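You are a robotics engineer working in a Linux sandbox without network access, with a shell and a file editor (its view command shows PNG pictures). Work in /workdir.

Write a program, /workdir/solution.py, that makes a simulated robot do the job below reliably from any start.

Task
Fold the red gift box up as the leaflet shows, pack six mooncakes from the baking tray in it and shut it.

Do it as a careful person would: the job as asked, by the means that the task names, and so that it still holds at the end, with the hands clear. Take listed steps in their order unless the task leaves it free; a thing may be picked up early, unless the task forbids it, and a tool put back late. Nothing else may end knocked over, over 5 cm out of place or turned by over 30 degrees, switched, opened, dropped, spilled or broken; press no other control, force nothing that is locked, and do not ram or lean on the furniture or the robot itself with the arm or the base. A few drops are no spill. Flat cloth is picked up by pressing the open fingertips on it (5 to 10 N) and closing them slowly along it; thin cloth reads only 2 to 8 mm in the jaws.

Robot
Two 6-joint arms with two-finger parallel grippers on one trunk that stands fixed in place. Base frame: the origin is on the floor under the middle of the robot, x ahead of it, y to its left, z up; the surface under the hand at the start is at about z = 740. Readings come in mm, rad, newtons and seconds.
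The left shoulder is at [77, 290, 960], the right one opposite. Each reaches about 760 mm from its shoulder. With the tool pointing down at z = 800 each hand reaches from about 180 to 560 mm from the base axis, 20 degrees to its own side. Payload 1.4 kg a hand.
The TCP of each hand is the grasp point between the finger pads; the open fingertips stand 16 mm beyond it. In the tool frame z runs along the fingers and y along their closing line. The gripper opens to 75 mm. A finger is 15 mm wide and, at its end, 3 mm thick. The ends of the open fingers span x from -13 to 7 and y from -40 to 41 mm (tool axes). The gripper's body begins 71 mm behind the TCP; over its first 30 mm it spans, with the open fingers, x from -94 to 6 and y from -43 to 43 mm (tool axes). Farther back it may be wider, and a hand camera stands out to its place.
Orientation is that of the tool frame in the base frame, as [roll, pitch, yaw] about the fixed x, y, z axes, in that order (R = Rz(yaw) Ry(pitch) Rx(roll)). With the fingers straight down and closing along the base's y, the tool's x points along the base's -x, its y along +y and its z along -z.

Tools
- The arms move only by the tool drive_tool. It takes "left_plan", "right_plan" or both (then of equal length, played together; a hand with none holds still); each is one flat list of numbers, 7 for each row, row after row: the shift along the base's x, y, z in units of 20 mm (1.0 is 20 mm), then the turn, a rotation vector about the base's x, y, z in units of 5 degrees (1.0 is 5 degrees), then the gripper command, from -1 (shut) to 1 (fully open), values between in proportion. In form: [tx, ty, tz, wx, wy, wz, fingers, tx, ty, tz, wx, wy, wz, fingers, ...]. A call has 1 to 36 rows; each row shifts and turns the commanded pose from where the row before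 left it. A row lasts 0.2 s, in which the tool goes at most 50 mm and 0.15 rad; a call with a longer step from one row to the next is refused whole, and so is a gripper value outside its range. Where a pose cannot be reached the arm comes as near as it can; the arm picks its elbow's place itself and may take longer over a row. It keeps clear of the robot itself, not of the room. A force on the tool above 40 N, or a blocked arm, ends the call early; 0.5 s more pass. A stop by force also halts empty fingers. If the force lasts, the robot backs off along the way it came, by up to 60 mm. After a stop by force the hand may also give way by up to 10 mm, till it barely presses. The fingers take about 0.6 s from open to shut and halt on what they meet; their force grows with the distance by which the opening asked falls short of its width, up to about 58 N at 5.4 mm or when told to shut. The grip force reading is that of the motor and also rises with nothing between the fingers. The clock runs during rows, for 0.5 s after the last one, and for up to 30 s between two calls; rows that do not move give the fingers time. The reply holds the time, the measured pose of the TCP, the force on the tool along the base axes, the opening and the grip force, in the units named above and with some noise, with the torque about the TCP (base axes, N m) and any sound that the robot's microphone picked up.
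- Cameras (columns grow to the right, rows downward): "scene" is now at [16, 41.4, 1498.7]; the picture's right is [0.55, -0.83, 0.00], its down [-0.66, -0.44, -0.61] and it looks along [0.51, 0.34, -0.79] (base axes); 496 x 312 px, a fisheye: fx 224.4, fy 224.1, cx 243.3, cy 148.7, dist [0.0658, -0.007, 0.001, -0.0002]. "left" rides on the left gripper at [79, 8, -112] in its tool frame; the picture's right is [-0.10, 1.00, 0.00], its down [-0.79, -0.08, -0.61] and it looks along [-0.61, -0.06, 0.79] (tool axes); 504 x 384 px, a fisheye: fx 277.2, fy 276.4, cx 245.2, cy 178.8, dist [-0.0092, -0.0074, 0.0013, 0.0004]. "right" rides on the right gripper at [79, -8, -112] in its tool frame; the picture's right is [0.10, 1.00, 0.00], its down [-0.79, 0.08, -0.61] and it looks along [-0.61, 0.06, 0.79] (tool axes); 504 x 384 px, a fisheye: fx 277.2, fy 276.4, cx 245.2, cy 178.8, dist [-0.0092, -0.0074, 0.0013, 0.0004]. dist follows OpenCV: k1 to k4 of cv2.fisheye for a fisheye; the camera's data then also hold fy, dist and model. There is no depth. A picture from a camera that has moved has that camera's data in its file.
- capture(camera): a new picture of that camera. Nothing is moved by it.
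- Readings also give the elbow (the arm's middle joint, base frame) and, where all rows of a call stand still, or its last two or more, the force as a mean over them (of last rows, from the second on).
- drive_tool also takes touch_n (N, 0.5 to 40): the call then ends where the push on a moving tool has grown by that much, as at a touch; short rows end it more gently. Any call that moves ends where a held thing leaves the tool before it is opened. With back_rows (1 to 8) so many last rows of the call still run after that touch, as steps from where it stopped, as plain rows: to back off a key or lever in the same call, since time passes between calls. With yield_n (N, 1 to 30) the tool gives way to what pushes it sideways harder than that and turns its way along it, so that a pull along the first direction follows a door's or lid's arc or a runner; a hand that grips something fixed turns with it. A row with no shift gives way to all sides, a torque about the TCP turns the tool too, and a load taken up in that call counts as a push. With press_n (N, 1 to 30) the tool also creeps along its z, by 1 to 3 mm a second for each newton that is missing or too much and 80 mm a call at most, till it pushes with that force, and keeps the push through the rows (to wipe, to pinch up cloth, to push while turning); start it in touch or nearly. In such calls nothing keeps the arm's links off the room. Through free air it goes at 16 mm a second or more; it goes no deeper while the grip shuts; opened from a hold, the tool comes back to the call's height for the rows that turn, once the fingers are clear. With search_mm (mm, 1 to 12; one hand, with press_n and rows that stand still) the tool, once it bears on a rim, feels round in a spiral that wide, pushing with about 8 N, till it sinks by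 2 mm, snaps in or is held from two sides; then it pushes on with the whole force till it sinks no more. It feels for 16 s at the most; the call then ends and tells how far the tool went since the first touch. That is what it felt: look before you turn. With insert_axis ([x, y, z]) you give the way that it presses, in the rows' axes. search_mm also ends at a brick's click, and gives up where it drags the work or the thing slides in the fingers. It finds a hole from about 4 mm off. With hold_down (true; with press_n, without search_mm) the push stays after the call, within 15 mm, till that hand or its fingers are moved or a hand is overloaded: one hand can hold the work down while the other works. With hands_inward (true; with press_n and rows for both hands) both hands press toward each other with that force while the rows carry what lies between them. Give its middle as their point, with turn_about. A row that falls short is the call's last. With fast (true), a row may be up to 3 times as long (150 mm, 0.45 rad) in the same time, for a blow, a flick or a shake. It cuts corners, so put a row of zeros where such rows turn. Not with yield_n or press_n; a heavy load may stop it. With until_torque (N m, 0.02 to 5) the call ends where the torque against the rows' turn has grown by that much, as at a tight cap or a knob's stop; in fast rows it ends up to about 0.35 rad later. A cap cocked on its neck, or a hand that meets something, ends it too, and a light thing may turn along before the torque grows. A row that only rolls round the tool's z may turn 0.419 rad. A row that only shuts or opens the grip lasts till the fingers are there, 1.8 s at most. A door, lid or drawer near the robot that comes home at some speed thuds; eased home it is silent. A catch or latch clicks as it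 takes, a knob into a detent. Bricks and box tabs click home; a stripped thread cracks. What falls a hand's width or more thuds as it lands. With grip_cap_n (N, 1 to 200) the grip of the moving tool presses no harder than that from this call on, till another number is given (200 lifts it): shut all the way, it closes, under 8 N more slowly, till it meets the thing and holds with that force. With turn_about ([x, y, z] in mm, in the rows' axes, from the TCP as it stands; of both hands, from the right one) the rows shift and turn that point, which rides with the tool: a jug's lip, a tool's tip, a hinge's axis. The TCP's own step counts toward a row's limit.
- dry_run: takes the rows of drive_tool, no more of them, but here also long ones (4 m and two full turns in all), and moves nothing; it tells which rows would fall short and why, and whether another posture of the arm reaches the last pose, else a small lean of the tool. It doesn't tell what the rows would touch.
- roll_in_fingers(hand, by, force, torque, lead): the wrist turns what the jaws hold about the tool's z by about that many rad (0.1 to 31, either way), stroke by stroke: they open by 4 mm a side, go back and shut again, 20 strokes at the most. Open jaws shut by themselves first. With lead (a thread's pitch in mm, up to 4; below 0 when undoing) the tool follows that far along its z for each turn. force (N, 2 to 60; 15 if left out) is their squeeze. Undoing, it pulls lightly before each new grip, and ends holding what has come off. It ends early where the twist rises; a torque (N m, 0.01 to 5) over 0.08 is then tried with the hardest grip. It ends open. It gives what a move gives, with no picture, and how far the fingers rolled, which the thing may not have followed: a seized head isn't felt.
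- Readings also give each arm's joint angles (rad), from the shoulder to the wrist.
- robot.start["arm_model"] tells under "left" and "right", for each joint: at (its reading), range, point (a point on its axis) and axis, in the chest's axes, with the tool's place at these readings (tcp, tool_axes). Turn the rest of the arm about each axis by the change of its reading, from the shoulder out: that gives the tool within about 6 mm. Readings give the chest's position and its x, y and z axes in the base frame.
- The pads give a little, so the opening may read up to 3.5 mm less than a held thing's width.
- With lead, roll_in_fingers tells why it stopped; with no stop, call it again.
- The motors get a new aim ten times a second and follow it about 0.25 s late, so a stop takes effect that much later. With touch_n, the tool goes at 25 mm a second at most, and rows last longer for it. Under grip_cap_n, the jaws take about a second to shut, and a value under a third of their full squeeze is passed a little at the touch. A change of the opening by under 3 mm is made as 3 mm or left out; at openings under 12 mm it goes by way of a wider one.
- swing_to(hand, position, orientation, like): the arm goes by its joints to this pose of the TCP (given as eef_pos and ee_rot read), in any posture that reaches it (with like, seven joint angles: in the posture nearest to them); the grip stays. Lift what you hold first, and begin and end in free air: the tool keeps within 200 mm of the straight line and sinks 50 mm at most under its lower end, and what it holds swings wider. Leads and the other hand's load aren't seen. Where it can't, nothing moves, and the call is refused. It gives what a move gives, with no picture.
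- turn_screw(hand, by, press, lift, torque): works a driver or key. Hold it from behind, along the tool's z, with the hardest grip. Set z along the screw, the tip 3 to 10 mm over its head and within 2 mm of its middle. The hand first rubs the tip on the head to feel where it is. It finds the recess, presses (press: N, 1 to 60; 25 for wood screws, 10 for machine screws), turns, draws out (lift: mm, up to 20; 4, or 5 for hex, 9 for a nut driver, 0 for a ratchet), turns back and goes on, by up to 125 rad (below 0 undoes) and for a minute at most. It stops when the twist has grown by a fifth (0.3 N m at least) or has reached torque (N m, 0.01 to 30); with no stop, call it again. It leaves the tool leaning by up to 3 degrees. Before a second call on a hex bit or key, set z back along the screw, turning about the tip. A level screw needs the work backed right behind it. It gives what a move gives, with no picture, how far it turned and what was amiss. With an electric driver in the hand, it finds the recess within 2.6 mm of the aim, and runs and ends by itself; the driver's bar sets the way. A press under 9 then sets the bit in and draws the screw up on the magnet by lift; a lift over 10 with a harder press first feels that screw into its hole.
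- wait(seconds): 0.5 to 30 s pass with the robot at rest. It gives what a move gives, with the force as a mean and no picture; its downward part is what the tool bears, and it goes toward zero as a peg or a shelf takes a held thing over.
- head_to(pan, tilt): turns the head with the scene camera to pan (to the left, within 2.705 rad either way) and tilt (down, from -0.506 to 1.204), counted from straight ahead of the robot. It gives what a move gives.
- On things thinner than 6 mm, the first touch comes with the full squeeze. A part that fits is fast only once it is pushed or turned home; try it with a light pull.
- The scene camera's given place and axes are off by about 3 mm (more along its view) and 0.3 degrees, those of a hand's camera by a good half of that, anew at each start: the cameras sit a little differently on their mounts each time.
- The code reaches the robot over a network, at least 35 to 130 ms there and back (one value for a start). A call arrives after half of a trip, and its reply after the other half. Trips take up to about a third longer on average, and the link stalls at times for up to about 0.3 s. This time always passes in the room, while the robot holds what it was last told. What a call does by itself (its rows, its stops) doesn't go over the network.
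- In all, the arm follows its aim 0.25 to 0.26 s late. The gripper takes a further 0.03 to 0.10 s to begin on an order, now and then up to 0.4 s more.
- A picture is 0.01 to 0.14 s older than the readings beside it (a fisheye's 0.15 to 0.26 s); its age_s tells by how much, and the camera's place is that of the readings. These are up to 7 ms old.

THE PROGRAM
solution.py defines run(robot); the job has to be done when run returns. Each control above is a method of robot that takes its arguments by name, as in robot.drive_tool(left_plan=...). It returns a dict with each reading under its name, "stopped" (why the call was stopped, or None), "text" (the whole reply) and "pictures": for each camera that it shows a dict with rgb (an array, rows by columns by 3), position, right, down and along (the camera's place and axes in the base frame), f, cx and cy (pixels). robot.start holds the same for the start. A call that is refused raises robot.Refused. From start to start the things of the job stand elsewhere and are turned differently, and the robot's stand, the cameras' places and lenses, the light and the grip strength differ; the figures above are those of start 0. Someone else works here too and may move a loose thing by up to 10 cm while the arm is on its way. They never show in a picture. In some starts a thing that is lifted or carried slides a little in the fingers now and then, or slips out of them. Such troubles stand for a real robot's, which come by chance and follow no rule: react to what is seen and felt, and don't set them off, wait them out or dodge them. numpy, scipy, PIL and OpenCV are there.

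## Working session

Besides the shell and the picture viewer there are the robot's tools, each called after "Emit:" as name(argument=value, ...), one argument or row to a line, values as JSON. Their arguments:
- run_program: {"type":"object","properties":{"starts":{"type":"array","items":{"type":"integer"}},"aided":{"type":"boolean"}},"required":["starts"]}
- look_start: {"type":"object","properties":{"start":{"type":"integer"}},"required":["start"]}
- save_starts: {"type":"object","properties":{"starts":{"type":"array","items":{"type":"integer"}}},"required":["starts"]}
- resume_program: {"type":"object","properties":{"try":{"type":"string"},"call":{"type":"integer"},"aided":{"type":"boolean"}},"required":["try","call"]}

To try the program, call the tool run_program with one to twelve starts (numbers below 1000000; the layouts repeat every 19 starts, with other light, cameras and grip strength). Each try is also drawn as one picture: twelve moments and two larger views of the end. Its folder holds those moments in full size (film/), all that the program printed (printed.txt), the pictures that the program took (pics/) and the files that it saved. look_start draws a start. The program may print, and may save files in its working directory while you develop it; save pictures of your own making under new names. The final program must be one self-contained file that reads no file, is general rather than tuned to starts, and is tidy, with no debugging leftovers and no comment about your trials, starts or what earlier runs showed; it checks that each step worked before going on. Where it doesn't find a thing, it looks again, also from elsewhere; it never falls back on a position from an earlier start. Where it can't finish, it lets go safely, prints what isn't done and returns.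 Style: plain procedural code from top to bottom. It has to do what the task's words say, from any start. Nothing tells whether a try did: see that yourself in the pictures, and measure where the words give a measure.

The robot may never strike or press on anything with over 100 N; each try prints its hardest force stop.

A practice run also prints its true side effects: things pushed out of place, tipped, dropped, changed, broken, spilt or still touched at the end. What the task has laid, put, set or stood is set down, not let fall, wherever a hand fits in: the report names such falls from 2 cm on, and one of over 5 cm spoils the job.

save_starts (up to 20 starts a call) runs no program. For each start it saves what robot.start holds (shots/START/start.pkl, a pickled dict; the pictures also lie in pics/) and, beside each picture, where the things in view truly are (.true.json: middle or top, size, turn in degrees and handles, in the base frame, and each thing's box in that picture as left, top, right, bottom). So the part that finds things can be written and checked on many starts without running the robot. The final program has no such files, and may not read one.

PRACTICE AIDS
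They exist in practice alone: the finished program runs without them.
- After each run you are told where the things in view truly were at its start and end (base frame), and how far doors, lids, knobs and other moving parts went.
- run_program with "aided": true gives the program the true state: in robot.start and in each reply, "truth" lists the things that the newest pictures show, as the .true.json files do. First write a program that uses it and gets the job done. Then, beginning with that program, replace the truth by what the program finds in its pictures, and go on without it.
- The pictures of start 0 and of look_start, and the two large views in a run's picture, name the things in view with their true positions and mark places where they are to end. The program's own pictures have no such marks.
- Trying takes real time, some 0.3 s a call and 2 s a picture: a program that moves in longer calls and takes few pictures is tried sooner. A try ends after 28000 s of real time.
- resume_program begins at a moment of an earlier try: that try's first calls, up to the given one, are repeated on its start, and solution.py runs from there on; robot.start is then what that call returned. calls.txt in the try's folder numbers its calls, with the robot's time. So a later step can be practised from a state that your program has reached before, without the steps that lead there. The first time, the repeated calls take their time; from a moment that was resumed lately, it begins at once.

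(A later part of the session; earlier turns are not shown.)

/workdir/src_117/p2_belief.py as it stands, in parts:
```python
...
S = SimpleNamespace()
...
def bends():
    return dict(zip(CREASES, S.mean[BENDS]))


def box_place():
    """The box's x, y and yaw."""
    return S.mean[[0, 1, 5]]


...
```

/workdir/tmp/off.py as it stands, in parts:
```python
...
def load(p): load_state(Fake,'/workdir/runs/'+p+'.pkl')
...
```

```bash
cd /workdir; grep -n -E "=====|TROUBLE|DONE|cake|in box|place|MOVE" runs/117_start110/log.txt | tail -110 | cut -c1-170; ls runs/117_start110 | tail -60 | tr '\n' ' '
```

```text
687:   place [355. 165.  45.] 6 inf
688:   place [385. 105.  30.] 9 26.0
689:   place [295. 135.  30.] 11 inf
690:   place [385. 135.  75.] 11 inf
691:   place [295. 195.  60.] 12 inf
692:   place [445. 165.  45.] 12 inf
693:   place [295.  45.  45.] 13 inf
694:   place [295. 105.  75.] 14 inf
695:   place [355. 195.  15.] 14 inf
698:   cake off by [inf inf inf]
699:TROUBLE the cake has moved
703:===== packing mooncake 3
704:   place [355. 175.  25.] 9 inf
705:   place [435. 175.  65.] 11 inf
706:   place [315. 215.  65.] 12 inf
707:   place [275.  55.  25.] 13 inf
708:   place [435. 135.  25.] 13 inf
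709:   place [235. 175.  45.] 14 inf
710:   place [275.  95.  85.] 14 inf
711:   place [275. 175.   5.] 16 inf
712:   place [435. 255.  45.] 16 inf
713:   place [395. 135.  85.] 16 inf
714:   place [315. 255.  25.] 18 inf
715:   place [435. 215.   5.] 19 inf
716:   place [315.  95.   5.] 19 inf
717:   place [275. 255.  85.] 20 inf
718:   place [235.  95.  45.] 20 inf
719:   place [235. 255.  45.] 22 inf
720:   place [475. 175.  85.] 22 inf
721:   place [475. 175.  45.] 23 inf
722:   place [235. 255.   5.] 24 inf
723:   place [275.  55.  85.] 24 inf
724:   place [275. 175.  85.] 25 inf
725:   place [435. 135.   5.] 25 inf
726:   place [235.  95.   5.] 25 inf
727:   place [275.  15.  45.] 26 inf
728:   place [355. 255.   5.] 26 inf
729:   place [355.  95.  25.] 27 inf
730:   place [475. 255.  25.] 27 inf
731:   place [355.  95.  85.] 28 inf
732:   place [355. 215.  65.] 28 inf
733:   place [235. 135.  65.] 31 inf
734:   place [235. 175.  25.] 32 inf
735:   place [395. 135.  45.] 32 inf
736:TROUBLE no pose of the hands fits
738:===== packing mooncake 3
739:   place [405. 185.  20.] 11 inf
740:   place [455. 185.  70.] 13 inf
741:   place [255. 235.  45.] 13 inf
742:   place [305.  85.  -5.] 14 inf
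743:   place [355. 185.  95.] 15 inf
744:   place [205.  85.  20.] 16 inf
745:   place [305. 235.  -5.] 17 inf
746:   place [455. 285.  45.] 17 inf
747:   place [255.  35.  70.] 18 inf
748:   place [455. 135.  20.] 19 inf
749:   place [255. 285.  70.] 20 inf
750:   place [455. 135.  95.] 21 inf
751:   place [455. 285.  -5.] 21 inf
752:   place [205. 185.  20.] 22 inf
753:   place [305.  85.  95.] 24 inf
754:   place [255.  35.  20.] 24 inf
755:   place [205. 285.  -5.] 24 inf
756:   place [505. 185.  -5.] 24 inf
757:   place [305. 235.  95.] 26 inf
758:   place [355. 285.  20.] 26 inf
759:   place [355. 135.  -5.] 28 inf
760:   place [205. 135.  45.] 28 inf
761:   place [505. 185.  95.] 28 inf
762:   place [505. 285.  20.] 30 inf
763:   place [205. 135.  -5.] 31 inf
764:   place [255. 185.  70.] 32 inf
765:   place [455. 185.  45.] 32 inf
766:   place [205. 285.  20.] 32 inf
767:   place [355.  85.  95.] 34 inf
768:   place [205. 285.  70.] 35 inf
769:   place [355. 285.  -5.] 36 inf
770:   place [255.  35.  45.] 36 inf
771:   place [355. 185.  45.] 39 inf
772:   place [505. 135.  -5.] 39 inf
773:   place [205.  85.  -5.] 40 inf
774:   place [505. 285.  -5.] 41 inf
775:   place [355.  85.  20.] 42 inf
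776:   place [405. 185.  95.] 43 inf
777:   place [255. 285.  45.] 44 inf
778:   place [205. 235.  -5.] 45 inf
779:TROUBLE no pose of the hands fits
781:===== packing mooncake 3
782:   place [405. 185.  20.] 11 39.0
783:   place [255. 235.  45.] 13 inf
784:   place [455. 185.  70.] 13 50.0
785:   place [305.  85.  -5.] 14 inf
786:   place [355. 185.  95.] 15 inf
787:   place [205.  85.  20.] 16 inf
788:   place [305. 235.  -5.] 17 inf
789:   place [455. 285.  45.] 17 inf
790:   place [255.  35.  70.] 18 inf
791:   place [455. 135.  20.] 19 39.0
792:MOVE [335.  102.5  53.6] [405. 185.  20.] inf 3.3897490081688497
804:   cake off by [ 4.5 -0.   0. ]
812:TROUBLE a stroke was cut short
821:===== packing mooncake 3
822:   place [305.  85.  45.] 9 13.0
823:   place [355. 185.  70.] 11 13.0
824:   place [255. 235.  45.] 14 39.0
825:MOVE [402.  183.2  21. ] [305.  85.  45.] 14.737077204344 3.3897490081688497
837:   cake off by [-7.9  5.8  0. ]
849:   in box [ -4.  -49.7]
850:   in box [-20.5  58.2]
859:<run_path>.Failed: packing mooncake 3 did not work
w516_right.pkl w520_right.pkl w524_right.pkl w529_right.pkl w535_right.pkl w537_scene.pkl w539_scene.pkl w541_scene.pkl w542_left.pkl w543_right.pkl w545_left.pkl w548_right.pkl w552_right.pkl w559_right.pkl w564_right.pkl w565_scene.pkl w571_right.pkl w573_scene.pkl w575_scene.pkl w577_scene.pkl w578_left.pkl w579_right.pkl w581_scene.pkl w583_scene.pkl w585_scene.pkl w586_left.pkl w587_right.pkl w590_right.pkl w593_scene.pkl w595_scene.pkl w597_scene.pkl w598_left.pkl w599_right.pkl w601_scene.pkl w603_scene.pkl w605_scene.pkl w606_left.pkl w607_right.pkl w609_scene.pkl w611_scene.pkl w613_scene.pkl w614_left.pkl w615_right.pkl w618_left.pkl w623_left.pkl w625_scene.pkl w627_right.pkl w639_scene.pkl w641_scene.pkl w643_scene.pkl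 w644_left.pkl w645_right.pkl w647_left.pkl w651_left.pkl w656_left.pkl w658_scene.pkl w660_right.pkl w668_right.pkl w672_right.pkl w674_scene.pkl 
```

```bash
cd /workdir; grep -n -E "=====|TROUBLE|DONE|cake|in box|MOVE" runs/117_start110/log.txt | sed -n '/making room for the cakes/,$p' | cut -c1-190 | head -50; cat src/dev.py
```

```text
563:===== making room for the cakes
577:MOVE [351.9 131.8  43.5] [335.  95.  55.] inf 0.0
588:DONE making room for the cakes call 488 t 1232 | lw=97 lbe=88 flap=60 back=33 ls=90 front=90 lfe=90 top=81 inner=98 rfe=90
589:===== packing mooncake 1
591:   cake off by [-0.5  0.9 -0. ]
597:   cake off by [-0.1 -1.   0. ]
602:TROUBLE a stroke was cut short
613:===== packing mooncake 1
615:   cake off by [ 1.  -0.8 -0. ]
618:   cake off by [-0.6 -1.6  0. ]
630:   in box [-28.6  56.1]
640:DONE packing mooncake 1 call 550 t 1365 | lw=97 lbe=88 flap=60 back=33 ls=90 front=90 lfe=90 top=81 inner=98 rfe=90 rw=98
641:===== packing mooncake 2
644:   cake off by [-0.9  1.6 -0. ]
650:   cake off by [-0.9 -1.   0. ]
663:   in box [33.8 58.7]
666:DONE packing mooncake 2 call 580 t 1412 | lw=97 lbe=88 flap=60 back=33 ls=90 front=90 lfe=90 top=81 inner=98 rfe=90 rw=98 rbe=86
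667:===== packing mooncake 3
684:TROUBLE no pose of the hands fits
686:===== packing mooncake 3
698:   cake off by [inf inf inf]
699:TROUBLE the cake has moved
703:===== packing mooncake 3
736:TROUBLE no pose of the hands fits
738:===== packing mooncake 3
779:TROUBLE no pose of the hands fits
781:===== packing mooncake 3
792:MOVE [335.  102.5  53.6] [405. 185.  20.] inf 3.3897490081688497
804:   cake off by [ 4.5 -0.   0. ]
812:TROUBLE a stroke was cut short
821:===== packing mooncake 3
825:MOVE [402.  183.2  21. ] [305.  85.  45.] 14.737077204344 3.3897490081688497
837:   cake off by [-7.9  5.8  0. ]
849:   in box [ -4.  -49.7]
850:   in box [-20.5  58.2]
859:<run_path>.Failed: packing mooncake 3 did not work

# ---------------------------------------------------------------- development only
import pickle, os, time, traceback
np.set_printoptions(precision=1, suppress=True, linewidth=220)
LOG = open('log.txt', 'w')
TRUE_NAMES = {'front wall': 'front', 'wall top': 'top', 'inner wall': 'inner', 'back wall': 'back', 'lid': 'lid', 'left lid wing': 'left wing', 'right lid wing': 'right wing'}
def log(*a):
    print(*a, file=LOG, flush=True)
def truth(reply=None):
    out = {}
    for t in (reply or S.last).get('truth', []):
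        n = t['name']
        if n == 'red gift box': out['box'] = (*t['centre'], t['yaw'] + 90, t['tilt'])
        elif n.startswith('red gift box ') and 'now' in t:
            n = n[13:]; n = TRUE_NAMES.get(n, n)
            out[n if n in CREASES else 'flap'] = t['now']
    return out
def short(n): return ''.join(w[0] for w in n.split()) if ' ' in n else n
def tstr(t=None):
    t = t or truth()
    return ' '.join(f"{short(k)}={np.round(v).astype(int)}" for k, v in t.items() if k == 'box' or abs(v - (S.seen.get(k, 0))) >= 1.5 or (S.goal['left'] and k in S.goal['left'].angles) or (S.goal['right'] and k in S.goal['right'].angles))
S.calls = 0; S.seen = {}; S.stepwise = 0; S.marks = 0; S.last = {}
def notes(a): return [l[:120] for l in a['text'].split('\n') if not l.startswith(('stops so far', 'time', 'left_', 'right_', 'chest', 'head pan', 'left joints', 'right joints')) and l.strip()]
def trace(kind, a, b):
    if kind == 'drive':
        B = inverse(box_pose())
        for h in b:
            tip = carry(B @ tool_pose(h), TIP * Z); g = S.goal[h]
            e = tip - carry(B @ g.tool, TIP * Z) if g else 0
            log(f"#{S.calls} t={a['time']:.0f} {h[0]} tip", tip, 'e', e, [round(v) for k, v in g.angles.items() if k in CREASES] if g else '', 'F', B[:3, :3] @ a[h + '_contact_force'], 'gap', a[h + '_finger_gap'], a[h + '_grip_force'], a['stopped'] or '', '|', tstr(), notes(a) or '')
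    elif kind == 'picture':
        b.call = S.calls; b.truth = truth(a); b.cakes = [t['centre'] for t in a.get('truth', []) if t['name'] == 'mooncake']
        pickle.dump(({k: v for k, v in vars(b).items() if k not in ('smooth', 'red', 'warm', 'rgb', 'hidden')}, np.packbits(b.hidden), S.mean, S.cov.astype(np.float32), cv2.imencode('.png', b.rgb)[1]), open(f'w{S.calls:03d}_{b.name}.pkl', 'wb'))
    elif kind == 'seen':
        fit, view = a, b; t = view.truth
        im = cv2.resize(view.rgb[:, :, ::-1], None, fx=2, fy=2, interpolation=cv2.INTER_CUBIC)
        cs, _ = cv2.findContours(view.hidden.astype(np.uint8), cv2.RETR_LIST, cv2.CHAIN_APPROX_NONE)
        cv2.drawContours(im, [c * 2 for c in cs], -1, (200, 100, 0), 1)
        if fit is not None:
            for p, ok in zip(fit.pixels, fit.agree): cv2.circle(im, tuple(np.round(2 * p + .5).astype(int)), 1, (0, 255, 0) if ok else (255, 0, 255), -1)
            off = ' '.join(f'{short(k)}={v:.0f}/{t[k]:.0f}' for k, v in bends().items() if k in t and abs(v - t[k]) > 4)
            log(f"#{view.call} look {view.name} n={len(fit.agree)} ok={fit.agree.mean():.2f} chi={fit.surprise:.0f} mis={misfit(view, S.mean):.0f} box", box_place(), 'err', box_place() - np.array(t['box'])[[0, 1, 3]] if 'box' in t else '', 'OFF ' + off if off else '', '|', tstr(t).partition(']')[2] if t else '')
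            if view.name == 'scene': S.seen.update(t)
        cv2.putText(im, f'#{view.call}', (5, 25), 0, .8, (0, 255, 255), 2)
        cv2.imwrite(f'v{view.call:03d}_{view.name}.jpg', im)
def checkpoint(what):
    S.marks += 1
    pickle.dump({k: v for k, v in vars(S).items() if k not in ('robot', 'view', 'blocks', 'goal')}, open(f'state_{S.calls}.pkl', 'wb'))
    log('DONE', what, 'call', S.calls, 't', round(S.now['time']), '|', ' '.join(f'{short(k)}={v:.0f}' for k, v in S.seen.items() if k != 'box' and abs(v) > 2))
def load_state(robot, path):
    S.unseen, S.finished, S.tries, S.guesses, S.holding, S.worked = {}, set(), Counter(), [], set(), set(CREASES); S.refusals = 0; vars(S).update(pickle.load(open(path, 'rb'))); S.robot = robot; S.blocks = {}; S.goal = {h: None for h in HANDS}
def show(best):
    c,h,st,ho=best
    if h is None: return 'NONE'
    d=lambda r: f"z{np.round(r[:,2],1)}x{np.round(r[:,0],1)}"
    rot=box_pose()[:3,:3].T@st()[2].tool[:3,:3]
    rim=[tuple(map(int,a)) for a in st.args if isinstance(a,tuple) and len(a)==2 and not isinstance(a[0],str)]
    return f"{c:4.0f} {st.func.__name__[:-5]} {h[0]} {rim[0] if rim else ''} {d(rot)}" + (f" hold {ho.args[:1+(ho.func is clamp_path)]} {d(ho.args[1+(ho.func is clamp_path)])}" if ho else '')
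_carry_out = carry_out
def carry_out(hand, stroke, hold, touched):
    log('PLAN', show((0, hand, stroke, hold))); _carry_out(hand, stroke, hold, touched)
def peek(cam='scene'):
    ask('capture', camera=cam); log('peek', tstr())
def adopt(robot, path):
    begin(robot); S.gaze = GAZE
    if os.path.exists(path):
        vars(S).update(pickle.load(open(path, 'rb'))); ask('capture', camera='scene'); find_box(); return
    ask('capture', camera='scene'); t = truth()
    log(t); expect({**LOCKED, 'left back ear': 87, 'right back ear': 87, 'left wing': 101, 'right wing': 101, 'back': 30, 'lid': 0, 'flap': 50}, 2); expect(dict(x=t['box'][0], y=t['box'][1], yaw=t['box'][3]), 4)
    S.packed, S.clicks = list(SLOTS), 2
    find_box(); views = [S.view]; look('left'); foot = find_leaflet(views + [S.view])
    if foot is not None: note_leaflet(foot)
    if not S.packed: find_box(); find_loose_cakes()
    S.table = np.array([[[150, -200]], [[150, 500]], [[600, 500]], [[600, -200]]], np.float32)
    for hand in HANDS:
        first = inspect(hand, box_pose()[:3, 3], 130); inspect(hand, box_pose()[:3, 3], 110, first); go_to_rest(hand)
    find_box()
    pickle.dump({k: vars(S)[k] for k in ('mean', 'cov', 'things', 'table', 'packed', 'clicks', 'cakes')}, open(path, 'wb'))
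def run(robot):
    global STOP_AT
    try:
        import json
        if robot.start['time'] > 0:
            path, STOP_AT, stepwise, done = min(json.load(open('/workdir/tmp/resume.json')).items(), key=lambda e: abs(float(e[0]) - robot.start['time']))[1]
            if 'state_' in path: load_state(robot, path)
            else: adopt(robot, path)
            S.stepwise = stepwise
            for step in job_steps()[:done]: S.finished.add(step.what)
            S.tries = Counter(); [doubt(n, 0) for n in CREASES]
        else:
            begin(robot); survey()
        if robot.start['time'] > 0 and os.path.exists('/workdir/tmp/exp.py'): exec(open('/workdir/tmp/exp.py').read(), globals())
        else: work_through(job_steps())
        log('FINISHED')
    except Exception: log(traceback.format_exc()[-700:]); log('FAILED'); clear_hands()
STOP_AT = None
```

```bash
cd /workdir; sed -n '/^def find_cakes/,/^def find_leaflet/p' src/p4_vision.py; grep -n "def note_cakes" -A22 src/p*.py | cut -d- -f3- | head -60
```

```text
def find_cakes(view):
    """The points on which mooncakes stand."""
    r, g, b = np.moveaxis(view.smooth, 2, 0)
    hue = (g - b) / (r - b + 1e-3)
    warm = (r - b > 0.4 * r + 4) & (hue > 0.24)
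    yellow = cv2.blur((warm & (hue > 0.63)).astype(np.float32), (7, 7)) > 0.5
    orange = np.where(view.hidden, np.nan, warm).astype(np.float32)
    feet = np.mgrid[130:800:5, -450:550:5, TABLE + 3.5:TABLE + 4].reshape(3, -1).T
    feet = feet[at_pixels(orange * ~yellow, project(view, feet + CAKE_HEIGHT * Z)) == 1]
    scores, cakes = cake_scores(view, orange, feet), []
    while len(feet) and scores.max() > 0.4:
        near = feet[scores.argmax()] + np.mgrid[-7:8, -7:8, 0:1].reshape(3, -1).T
        weights = cake_scores(view, orange, near)
        cakes.append(np.average(near, 0, np.maximum(weights - 0.85 * weights.max(), 0)))
        scores[np.linalg.norm(feet - cakes[-1], axis=1) < 42] = 0
    return cakes


def leaflet_place(across, up):
    """A point of the leaflet, which leans back on its foot, in the frame of that foot."""
    return np.array([across, 0.45 * up - 96, 0.89 * up])


DRAWINGS = [(w, h) for w in (-150, -50, 50, 150) for h in (142, 230)] + [(-102, 48), (102, 48)]
INKED = [leaflet_place(w + a, h + b) for w, h in DRAWINGS for a, b in ((-20, -6), (20, 6), (0, 14), (0, -14))]
PLAIN = ([leaflet_place(w, h) for w in range(-200, 201, 50) for h in (98, 186, 280)]
         + [leaflet_place(w, h) for w in range(-200, 201, 100) for h in (120, 165, 210, 255)]
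         + [leaflet_place(w, h) for w in (-185, -20, 20, 185) for h in (25, 65)])


def find_leaflet(views):
src/p4_vision.py:459:def note_cakes(cakes):
    """Keep the cakes that are not packed, given by name and foot, among the things on the table."""
    S.things = {name: thing for name, thing in S.things.items() if name not in S.cakes}
    S.cakes = dict(cakes)
    S.things.update({name: cake_block(foot, CAKE_WIDTH) for name, foot in S.cakes.items()})
```

```bash
cd /workdir; cat > tmp/t6.py <<'E'
exec(open('/workdir/tmp/off.py').read())
load('117_start110/state_580')
print(box_place(), S.packed, S.cakes, {k:np.round(v) for k,v in bends().items()})
for f in sorted(glob.glob('/workdir/runs/117_start110/w*.pkl')):
    n=int(os.path.basename(f)[1:4])
    if n>=488:
        v=pickle.load(open(f,'rb'))[0]
        if v['name']=='scene': print(n, [tuple(int(x) for x in c) for c in sorted(v['cakes'])])
E
OMP_NUM_THREADS=1 python3 tmp/t6.py | awk '{k=$0; sub(/^[0-9]+ /,"",k); if(k!=p) print; p=k}'; sed -n 589,612p runs/117_start110/log.txt | cut -c1-230
```

```text
[335.7 102.2  53.7] [(-26, 57), (34, 57)] {'cake 0': array([ 392. , -108.8,  743.5]), 'cake 1': array([ 523.2, -114.6,  743.5]), 'cake 2': array([480.6, -46.5, 743.5]), 'cake 3': array([283.5, 139.9, 743.5])} {'front': np.float64(88.0), 'top': np.float64(90.0), 'inner': np.float64(89.0), 'back': np.float64(33.0), 'lid': np.float64(-1.0), 'flap': np.float64(61.0), 'left side': np.float64(90.0), 'left front ear': np.float64(90.0), 'left back ear': np.float64(88.0), 'left wing': np.float64(97.0), 'right side': np.float64(91.0), 'right front ear': np.float64(90.0), 'right back ear': np.float64(86.0), 'right wing': np.float64(101.0)}
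488 [(423, -90, 756), (465, -157, 756), (490, -47, 756), (508, -225, 756), (533, -115, 756), (576, -182, 756)]
505 [(397, -111, 770), (421, -84, 756), (467, -159, 756), (490, -47, 756), (533, -115, 756), (576, -182, 756)]
537 [(282, 114, 755), (397, -111, 770), (421, -84, 756), (467, -159, 756), (490, -47, 756), (533, -115, 756)]
565 [(282, 114, 755), (317, 162, 817), (390, -105, 770), (421, -84, 756), (490, -47, 756), (533, -115, 756)]
573 [(282, 114, 755), (317, 165, 755), (390, -105, 770), (421, -84, 756), (490, -47, 756), (533, -115, 756)]
625 [(364, 225, 755), (390, -105, 770), (421, -84, 756), (421, 250, 755), (490, -47, 756), (533, -115, 756)]
639 [(364, 225, 755), (390, -105, 770), (421, -84, 756), (421, 250, 755), (455, 23, 758), (489, -44, 756)]
658 [(267, 125, 755), (312, 167, 755), (390, -105, 770), (421, -84, 756), (455, 23, 758), (489, -44, 756)]
674 [(267, 125, 755), (312, 167, 755), (354, 58, 755), (419, -79, 756), (455, 23, 758), (489, -44, 756)]
===== packing mooncake 1
#489 t=1260 r tip [-168.  -331.2   89.8] e [-0.6 -4.5  1.4] [] F [-4.5  5.5 -0.8] gap 72.1 0.1  | box=[344 103 741  53   0] rs=90 
   cake off by [-0.5  0.9 -0. ]
#492 t=1262 r tip [-165.1 -327.    47.8] e [ 1.8 -1.2  2.4] [] F [ 1.2 -2.1  1.4] gap 66.0 0.0  | box=[344 103 741  53   0] rs=90 
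#493 t=1263 r tip [-167.9 -324.6   42.8] e [-1.1  1.2 -2.6] [] F [ 1.9 -2.4 -0.4] gap 66.0 0.0  | box=[344 103 741  53   0] rs=90 
#494 t=1264 r tip [-168.6 -323.6   43.4] e [-1.8  2.2 -2. ] [] F [-0.6  0.  -0.6] gap 66.0 0.0  | box=[344 103 741  53   0] rs=90 
#495 t=1265 r tip [-164.4 -328.3   49.8] e [ 2.4 -2.5  4.4] [] F [-1.2  0.8 -0.1] gap 66.0 0.1  | box=[344 103 741  53   0] rs=90 
#496 t=1266 r tip [-165.2 -328.6   48.6] e [ 1.6 -2.8  3.2] [] F [-0.2  1.   0.4] gap 66.0 0.0  | box=[344 103 741  53   0] rs=90 
   cake off by [-0.1 -1.   0. ]
#498 t=1268 r tip [-164.2 -328.3   16.8] e [ 2.6 -2.4  3.4] [] F [-0.1 -0.5  1. ] gap 66.0 0.1  | box=[344 103 741  53   0] rs=90 
#499 t=1269 r tip [-165.4 -326.8   13.6] e [ 1.4 -0.9  0.2] [] F [ 0.5 -0.2  0.6] gap 54.1 0.0  | box=[344 103 741  53   0] rs=90 
#500 t=1272 r tip [-165.6 -326.6   13.6] e [ 1.2 -0.7  0.2] [] F [-2.2  2.8  1.2] gap 47.3 2.0  | box=[344 103 741  53   0] rs=90 
#501 t=1276 r tip [ -95.7 -127.4   74.5] e [ -69.3 -185.2   -1.6] [] F [ 0.2 -0.3  0.8] gap 21.9 0.1 stopped in row 13 (right hand): the held thing left the tool; the commanded pose is now the measured one | box=[344 103 741  53  
TROUBLE a stroke was cut short
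#502 t=1277 r tip [ -95.6 -127.    74.7] e 0  F [0.7 0.4 0.1] gap 34.0 0.1  | box=[344 103 741  53   0] rs=90 rbe=86 
#503 t=1279 r tip [ -96.1 -131.3  142.6] e [-1.6  3.7 -1.3] [] F [ 0.4  1.5 -1.7] gap 34.0 0.0  | box=[344 103 741  53   0] rs=90 rbe=86 
#504 t=1282 r tip [-363.3 -217.8  244.6] e [-1.6  2.3  0.2] [] F [ 1.7 -2.5  1. ] gap 75.0 0.0  | box=[344 103 741  53   0] rw=98 
#505 look scene n=334 ok=0.99 chi=0 mis=3742 box [335.2 101.8  53.7] err [-8.8 -1.2  0.7]  |  rw=98
#512 t=1290 l tip [  4.3  70.9 135.6] e [0.2 3.4 1.7] [] F [1.5 0.3 1.4] gap 75.0 0.1  | box=[344 103 741  53   0] rbe=86 
#513 look left n=280 ok=0.95 chi=8 mis=-1452 box [335.7 101.8  53.7] err [-8.3 -1.2  0.7] OFF top=90/81 inner=89/98 |  rbe=86
#514 t=1294 l tip [215.8 228.2 243.3] e [ 0.7  0.6 -1.6] [] F [ 0.2 -0.5 -1.5] gap 75.0 0.0  | box=[344 103 741  53   0] 
#515 t=1298 r tip [-86.7   1.8 121.9] e [1.  0.1 0.2] [] F [-2.7 -1.5 -1. ] gap 75.0 0.1  | box=[344 103 741  53   0] rs=90 rbe=86 
#516 look right n=141 ok=0.93 chi=8 mis=-424 box [336.  101.6  53.8] err [-8.  -1.4  0.8] OFF top=90/81 inner=89/98 |  rs=90 rbe=86
#517 t=1303 r tip [-363.2 -219.1  246.9] e [-1.5  0.9  2.3] [] F [ 1.1 -1.9  1.5] gap 75.0 0.1  | box=[344 103 741  53   0] 
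```

View /workdir/runs/117_start110/v573_scene.jpg

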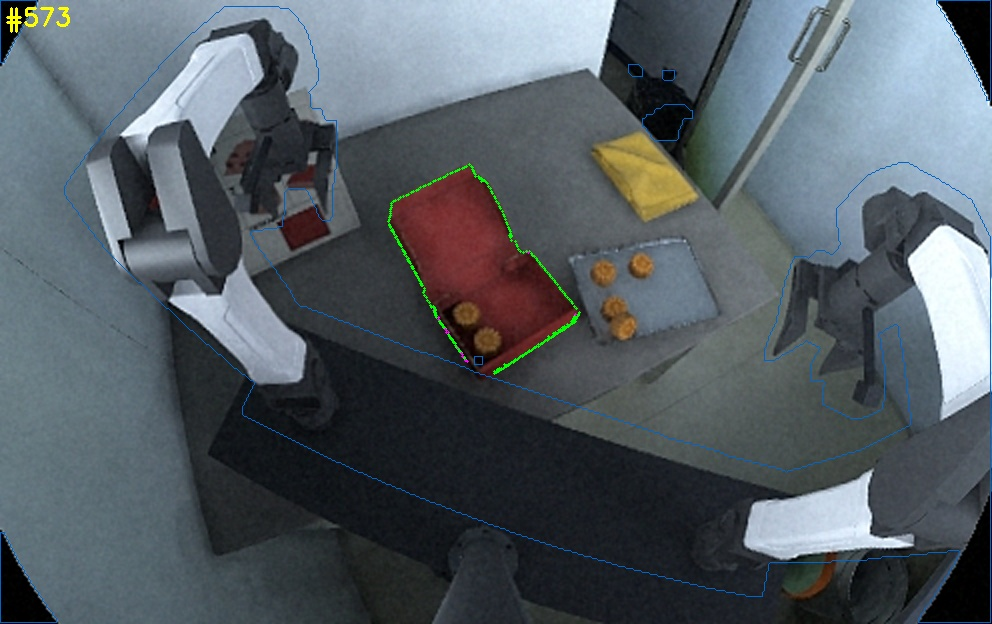

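```bash
cd /workdir; for d in runs/11[2-7]_start*; do n=$(grep -c "left the tool" $d/log.txt); [ $n -gt 0 ] && echo "$d $n: $(grep 'left the tool' $d/log.txt | sed -E 's/.*tip (\[[^]]*\]).*gap ([0-9.]+).*row ([0-9]+).*/\1 gap \2 row \3;/' | tr '\n' ' ')"; done; ls -d runs/11[2-7]_start* | wc -l; grep -n -E "=====|TROUBLE|DONE" runs/117_start121/log.txt | tail -16 | cut -c1-150; grep -n -E "=====|TROUBLE|DONE" runs/117_start109/log.txt | tail -8 | cut -c1-150
```

```text
runs/114_start77 1: [-61.3 -27.6  24.6] gap 26.8 row 2; 
runs/114_start79 1: [-57.3 -26.3  28.9] gap 26.6 row 2; 
runs/114_start83 1: [-61.9 -29.7  29.2] gap 26.0 row 2; 
runs/114_start90 1: [-61.4  27.3  28.9] gap 26.6 row 2; 
runs/114_start91 2: [-63.5  -4.9   8.6] gap 26.9 row 1; [ -58.8 -157.8   73. ] gap 30.8 row 8; 
runs/114_start92 1: [-59.8 -28.5  10.9] gap 27.4 row 3; 
runs/114_start94 1: [-61.4   0.3  27.2] gap 26.6 row 2; 
runs/115_start100 4: [-56.8 -30.3  10.8] gap 27.1 row 3; [-57.4 -29.6   9.5] gap 27.1 row 2; [ -8.6 100.2  17.5] gap 2.0 row 1; [-58.6 -29.7   9.8] gap 27.1 row 1; 
runs/115_start101 1: [-61.5  -0.2  27.6] gap 26.1 row 2; 
runs/115_start103 1: [-54.8 -24.4  32. ] gap 26.2 row 2; 
runs/115_start104 2: [-57.4 -28.7  29.1] gap 27.0 row 3; [-58.4 -31.4   8.7] gap 27.0 row 2; 
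runs/115_start105 1: [-57.  -29.5  30.8] gap 26.6 row 3; 
runs/115_start106 1: [-65.6  -3.8   4.7] gap 27.0 row 3; 
runs/115_start95 1: [-56.7 -33.5  21.4] gap 26.9 row 1; 
runs/115_start96 2: [-61.4  -0.9  22.2] gap 26.5 row 2; [-62.3  -2.5   6.5] gap 26.8 row 3; 
runs/115_start97 2: [-58.3 -25.   29.3] gap 26.9 row 2; [ -65.7 -158.5   72. ] gap 27.6 row 6; 
runs/115_start99 2: [-59.1 -34.   22.1] gap 26.5 row 2; [-164.2 -171.1   62.7] gap 35.0 row 7; 
runs/117_start107 1: [-58.5 -39.8  19.1] gap 26.5 row 2; 
runs/117_start108 1: [-58.4 -31.1  33.3] gap 27.0 row 3; 
runs/117_start109 2: [-59.1 -29.6  31.6] gap 27.3 row 3; [-58.9 -31.6  10.6] gap 27.3 row 3; 
runs/117_start110 3: [-59.7 -40.5  17.6] gap 25.7 row 1; [ -95.7 -127.4   74.5] gap 21.9 row 13; [ -16.4 -135.    79. ] gap 15.3 row 13; 
runs/117_start111 1: [-55.8 -27.9  12.6] gap 26.6 row 2; 
runs/117_start122 1: [-60.7 -27.2  30.5] gap 25.7 row 1; 
runs/117_start123 1: [-59.3  -2.1  31.4] gap 25.8 row 3; 
runs/117_start124 1: [-57.3 -30.5  31.2] gap 26.9 row 2; 
39
820:TROUBLE a stroke was cut short
823:===== folding the flap
849:DONE folding the flap call 698 t 1637 | lw=100 lbe=85 lid=38 flap=68 back=43 ls=89 rw=103 front=89 top=86 inner=93 rs=90 rfe=90 lfe=90 rbe=85
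850:===== shutting the lid
916:TROUBLE a stroke was cut short
919:===== folding the flap
945:DONE folding the flap call 759 t 1800 | lw=100 lbe=86 lid=38 flap=70 back=44 ls=89 rw=102 front=89 top=86 inner=93 rs=90 rfe=90 lfe=90 rbe=86
946:===== shutting the lid
1013:TROUBLE a stroke was cut short
1016:===== folding the flap
1041:DONE folding the flap call 821 t 1963 | lw=100 lbe=86 lid=39 flap=70 back=44 ls=89 rw=102 front=89 top=86 inner=93 rs=90 rfe=90 lfe=90 rbe=86
1042:===== shutting the lid
1118:DONE folding the flap call 863 t 2073 | lw=99 lbe=86 lid=93 flap=87 back=90 ls=90 rw=102 front=89 top=84 inner=95 rs=90 rfe=90 lfe=90 rbe=86
1119:DONE shutting the lid call 863 t 2073 | lw=99 lbe=86 lid=93 flap=87 back=90 ls=90 rw=102 front=89 top=84 inner=95 rs=90 rfe=90 lfe=90 rbe=86
1120:===== pressing the lid down
1132:DONE pressing the lid down call 872 t 2090 | lw=99 lbe=86 lid=93 flap=87 back=90 ls=90 rw=102 front=89 top=84 inner=95 rs=90 rfe=90 lfe=90 rbe=86
780:TROUBLE a stroke was cut short
783:===== folding the flap
796:DONE folding the flap call 666 t 1590 | lfe=90 inner=88 top=91 ls=90 front=89 lbe=86 back=44 lw=100 lid=36 flap=67 rbe=85 rw=100 rs=90
797:===== shutting the lid
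831:DONE folding the flap call 701 t 1656 | lfe=90 inner=88 top=91 ls=90 front=89 lbe=86 back=88 lw=100 lid=95 flap=85 rbe=85 rw=100 rs=90
832:DONE shutting the lid call 701 t 1656 | lfe=90 inner=88 top=91 ls=90 front=89 lbe=86 back=88 lw=100 lid=95 flap=85 rbe=85 rw=100 rs=90
833:===== pressing the lid down
844:DONE pressing the lid down call 710 t 1674 | lfe=90 inner=88 top=91 ls=90 front=89 lbe=86 back=88 lw=100 lid=95 flap=85 rbe=85 rw=100 rs=90grep: runs/116_start0/log.txt: No such file or directory
bash: [: -gt: unary operator expected
```

```bash
cd /workdir; grep -n -E "=====|TROUBLE|DONE" runs/117_start121/log.txt | tail -22 | head -8 | cut -c1-100; cat tmp/sw2.py; sed -n 850,918p runs/117_start121/log.txt | cut -c1-250 | grep -v "^   place"
```

```text
734:DONE packing mooncake 6 call 602 t 1409 | lw=101 lbe=84 flap=60 back=30 ls=89 rw=103 front=89 to
735:===== shutting the lid
767:TROUBLE a stroke was cut short
770:===== folding the flap
787:DONE folding the flap call 646 t 1522 | lw=101 lbe=86 lid=36 flap=67 back=46 ls=89 rw=103 front=
788:===== shutting the lid
820:TROUBLE a stroke was cut short
823:===== folding the flap
import sys,re
# sw2.py DIR from to: compact lid log
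d,a,b=sys.argv[1],int(sys.argv[2]),int(sys.argv[3]); out=[]; n=0; box=None
for l in open(f'runs/{d}/log.txt'):
    m=re.match(r'#(\d+)',l)
    if m: n=int(m[1])
    if not (a<=n<=b or n==0 and a==0): continue
    m=re.match(r'#(\d+) t=\d+ (\w) tip \[(.*?)\] e \[(.*?)\] (\[.*?\])',l)
    g=lambda k:(re.search(r'\b'+k+r'=(-?\d+)',l.split('|')[-1]) or [0,'-'])[1]
    bx=re.search(r'box=\[(.*?)\]',l)
    mv=''
    if bx:
        x=[int(v) for v in bx[1].split()]
        if box and (abs(x[0]-box[0])+abs(x[1]-box[1])+abs(x[3]-box[3])>2): mv=f' BOX({x[0]-box[0]},{x[1]-box[1]},{x[3]-box[3]})'
        box=x if mv or not box else box
    if m and m[5]!='[]':
        tip=[round(float(x)) for x in m[3].split()]; e=[round(float(x)) for x in m[4].split()]
        out.append(f"{m[1]}{m[2]}({tip[0]},{tip[2]})e({e[0]},{e[1]},{e[2]}) {g('back')}/{g('lid')}/{g('flap')}{mv}")
    elif ' look ' in l: out.append('look'+(re.search(r'err \[.*?\]',l) or ['   '])[0][3:]+' '.join(re.findall(r'(?:back|lid|flap)=\d+/\d+',l))+mv)
    elif l.startswith(('TROUBLE','=====','FINISHED','FAILED','NOTE','Trace','  File')) or 'Error' in l: out.append('\n'+l.strip())
    elif mv: out.append(mv)
print('; '.join(out))
===== shutting the lid
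MOVE [359.3 167.3  45.2] [295. 105.  45.] inf 14.888597206097693
PLAN    0 shift l (-110, 0) z[ 0. -0. -1.]x[0. 1. 0.]
#699 t=1669 l tip [-79.2   1.6 122.9] e [ 0.1  1.6 -2.1] [] F [ 0.3 -1.   0.9] gap 43.9 0.1  | box=[366 161 741  44   0] rbe=86 
#700 look left n=98 ok=0.92 chi=4 mis=-1302 box [359.4 167.3  45.2] err [-6.6  6.3  1.2] OFF inner=89/93 |  rbe=86
#702 t=1671 l tip [-78.8   1.   32.5] e [-2.2  1.  -2.5] [] F [0.1 0.2 1.7] gap 43.9 0.1  | box=[366 161 741  44   0] rbe=86 
#703 t=1676 l tip [-78.3   3.8  30.2] e [-1.6  3.8 -4.8] [] F [0.4 0.8 2. ] gap 9.2 17.1  | box=[363 157 741  44   0] inner=94 rbe=86 
#704 t=1679 l tip [-166.     3.7  110.8] e [ 0.8  1.7 -4.1] [] F [-0.7 -1.  -1.7] gap 44.2 0.0  | box=[304 101 741  44   0] rbe=86 
#706 t=1684 l tip [203.7 227.1 242. ] e [-1.   0.4 -2.6] [] F [ 0.4 -1.4  1.7] gap 74.9 0.0  | box=[304 101 741  44   0] 
#707 look scene n=318 ok=0.97 chi=1 mis=3159 box [297.3 106.2  44.9] err [-6.7  5.2  0.9]  | 
#705 look left n=107 ok=0.92 chi=3 mis=-1366 box [297.4 106.5  44.9] err [-6.6  5.5  0.9] OFF top=90/85 inner=89/94 |  rbe=86
#708 t=1691 l tip [153.7  62.3 214.1] e [-1.   2.3 -3.2] [] F [-0.4  0.6  1.1] gap 0.0 46.0  | box=[304 101 741  44   0] rbe=86 
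   alt -495 0.76 -> -546 0.73 {'lid': 40}
#709 look left n=149 ok=0.76 chi=5 mis=-571 box [297.7 106.7  44.9] err [-6.3  5.7  0.9]  |  rbe=86
#710 look scene n=315 ok=0.96 chi=0 mis=3578 box [297.7 106.8  44.9] err [-6.3  5.8  0.9]  |  rbe=86
#712 t=1695 l tip [139.7  62.1 144.2] e [-1.   2.1 -3.6] [42, 37, 70] F [ 4.7 -1.8 -0.2] gap 0.0 45.7  | box=[304 101 741  44   0] flap=68 lid=37 back=43 
#713 t=1696 l tip [111.2  60.6 155.6] e [-0.7  0.6 -1.1] [52, 38, 72] F [ 0.6 -0.1  0.5] gap 0.0 46.1  | box=[304 101 741  44   0] flap=68 lid=38 back=53 
#714 t=1698 l tip [ 82.7  61.1 154. ] e [ 0.1  1.5 -0.8] [61, 40, 74] F [-2.8  2.7  0.2] gap 0.0 46.5  | box=[304 101 741  44   0] flap=68 lid=42 lbe=87 back=60 rbe=88 
#715 t=1699 l tip [ 67.   60.1 114.6] e [-1.3  1.1 -0.8] [71, 42, 75] F [-1.8  1.5  1.3] gap 0.0 45.7  | box=[304 101 741  44   0] lid=47 lbe=88 flap=68 back=68 rbe=88 
#716 t=1700 l tip [57.  62.4 91.2] e [-5.3  3.5  2.3] [80, 43, 77] F [0.2 0.2 2.4] gap 0.0 46.4  | box=[304 101 741  44   0] lid=57 lbe=88 back=74 flap=68 rbe=88 
#717 t=1701 l tip [41.7 62.4 83.8] e [-7.   4.9  2.2] [90, 45, 78] F [ 3.3 -2.  -0.2] gap 0.0 45.8  | box=[304 101 741  44   0] lbe=89 lid=60 back=84 flap=68 
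#718 t=1707 r tip [-55.6 -42.1 177.5] e [ 0.4 -1.7  0.3] [] F [ 1.5 -0.1  0.9] gap 74.6 0.1  | box=[304 101 741  44   0] lbe=89 lid=60 flap=68 back=84 
   alt 489 0.83 -> 7349 0.45 {'back': 43, 'lid': 37, 'flap': 69}
#719 look right n=134 ok=0.83 chi=13 mis=292 box [299.4 105.   44.7] err [-4.6  4.   0.7] OFF top=90/85 lbe=84/89 |  lbe=89 lid=60 flap=68 back=84
#721 t=1710 r tip [-40.5   4.  115.6] e [-1.6 -0.6 -2.6] [84, 59, 70] F [-2.3 -0.2  1.2] gap 74.6 0.0  | box=[304 101 741  44   0] flap=68 lbe=89 lid=60 back=84 
#722 t=1711 r tip [-67.2   3.9  91.8] e [-8.3 -0.7 -7.3] [90, 59, 70] F [ 0.1 -0.4  0.3] gap 74.9 0.0  | box=[304 101 741  44   0] flap=68 lbe=90 lid=64 back=90 
#723 t=1712 l tip [ 48.2  61.4 128.7] e [-0.3  1.2 -3. ] [] F [-0.9  1.1 -1.9] gap 0.0 46.0  | box=[304 101 741  44   0] flap=68 lid=64 lbe=90 
#724 t=1716 l tip [199.9 231.1 243.4] e [-0.5  0.3 -1.1] [] F [ 0.9 -0.8 -0.5] gap 74.9 0.0  | box=[304 101 741  44   0] flap=68 lid=64 
#725 t=1717 r tip [-72.9   3.3  87. ] e [-6.2 -1.2 -5.3] [90, 66, 70] F [-2.4 -0.4  0.1] gap 74.6 0.2  | box=[304 101 741  44   0] flap=68 lid=69 
#726 t=1718 r tip [-71.1   5.6  93.8] e [-5.   0.3 -2.3] [90, 66, 70] F [-3.5 -0.2  0.9] gap 74.6 0.2  | box=[304 101 741  44   0] flap=68 lid=68 
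#727 t=1719 r tip [-68.2   4.9 100.1] e [-2.6  0.2 -0.5] [90, 67, 70] F [-3.5  1.7 -0. ] gap 74.6 0.1  | box=[304 101 741  44   0] flap=68 lid=67 
#728 t=1722 l tip [111.2 -30.9  76.6] e [-0.6  2.8 -1.3] [] F [ 0.7 -0.4  0.9] gap 0.0 46.0  | box=[304 101 741  44   0] flap=68 back=90 lid=67 rbe=90 
   alt 325 0.93 -> 7716 0.56 {'back': 50, 'lid': 48, 'flap': 69}
#729 look left n=113 ok=0.93 chi=0 mis=321 box [298.7 104.7  44.9] err [-5.3  3.7  0.9] OFF top=90/85 inner=89/94 rbe=84/90 |  flap=68 back=90 lid=67 rbe=90
#731 t=1727 l tip [ 83.  -32.1  -0.2] e [ 1.2  1.7 -3.1] [90, 67, 78] F [ 0.6 -1.3 24.3] gap 0.0 45.9  | box=[304 101 741  44   0] flap=68 back=90 rbe=90 lid=67 lbe=90 
#732 t=1729 r tip [-26.    3.9  89. ] e [ 1.6 -0.7  0.5] [90, 67, 113] F [-11.2   0.7   2.4] gap 56.8 3.3  | box=[304 101 741  44   0] flap=118 back=90 lid=65 rbe=90 ['right hand out of reach, approached as far as the arm can: row 8 (row 8: the arm w
#733 t=1730 r tip [-25.3   3.8  89.6] e [ 2.2 -0.8  1.1] [90, 67, 113] F [-10.8   0.1   3.3] gap 56.8 3.4  | box=[304 101 741  44   0] flap=118 back=90 lid=65 rbe=90 ['right hand out of reach, approached as far as the arm can: row 1 (row 1: the arm w
#734 t=1731 r tip [-15.6   3.4  90.7] e 0  F [-7.8  0.3  3.5] gap 69.3 2.8  | box=[304 101 741  44   0] back=90 flap=122 lid=62 rbe=90 
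#735 t=1733 r tip [-27.4 -28.1 144.6] e [-0.8  3.2 -2.4] [] F [ 3.3  0.4 -1.6] gap 68.6 0.0  | box=[304 100 741  44   0] back=89 flap=70 rbe=90 lid=43 lbe=90 
#736 t=1739 r tip [-301.  -300.1  245.1] e [-1.6  1.   0.3] [] F [ 1.  -1.4 -0.5] gap 74.9 0.0  | box=[303 100 741  44   0] back=88 rbe=90 lbe=90 lid=42 
#737 t=1741 l tip [93.4 -4.7 59.4] e [-0.8  0.5 -2.2] [] F [ 1.7 -1.8 -1.1] gap 0.0 45.9  | box=[290  92 741  46   0] lid=41 back=58 lbe=87 flap=70 
#738 t=1744 l tip [201.9 231.4 242.7] e [-0.1  1.6 -1.8] [] F [ 0.9 -1.1 -1.6] gap 74.9 0.1  | box=[289  91 741  46   0] flap=70 lid=39 back=50 
TROUBLE a stroke was cut short
   alt 3470 0.97 -> 3465 0.96 {'back': 50, 'lid': 48, 'flap': 69}
#739 look scene n=299 ok=0.97 chi=11 mis=3310 box [282.6  96.5  47. ] err [-6.4  5.5  1. ]  |  flap=70 lid=39 back=50
```

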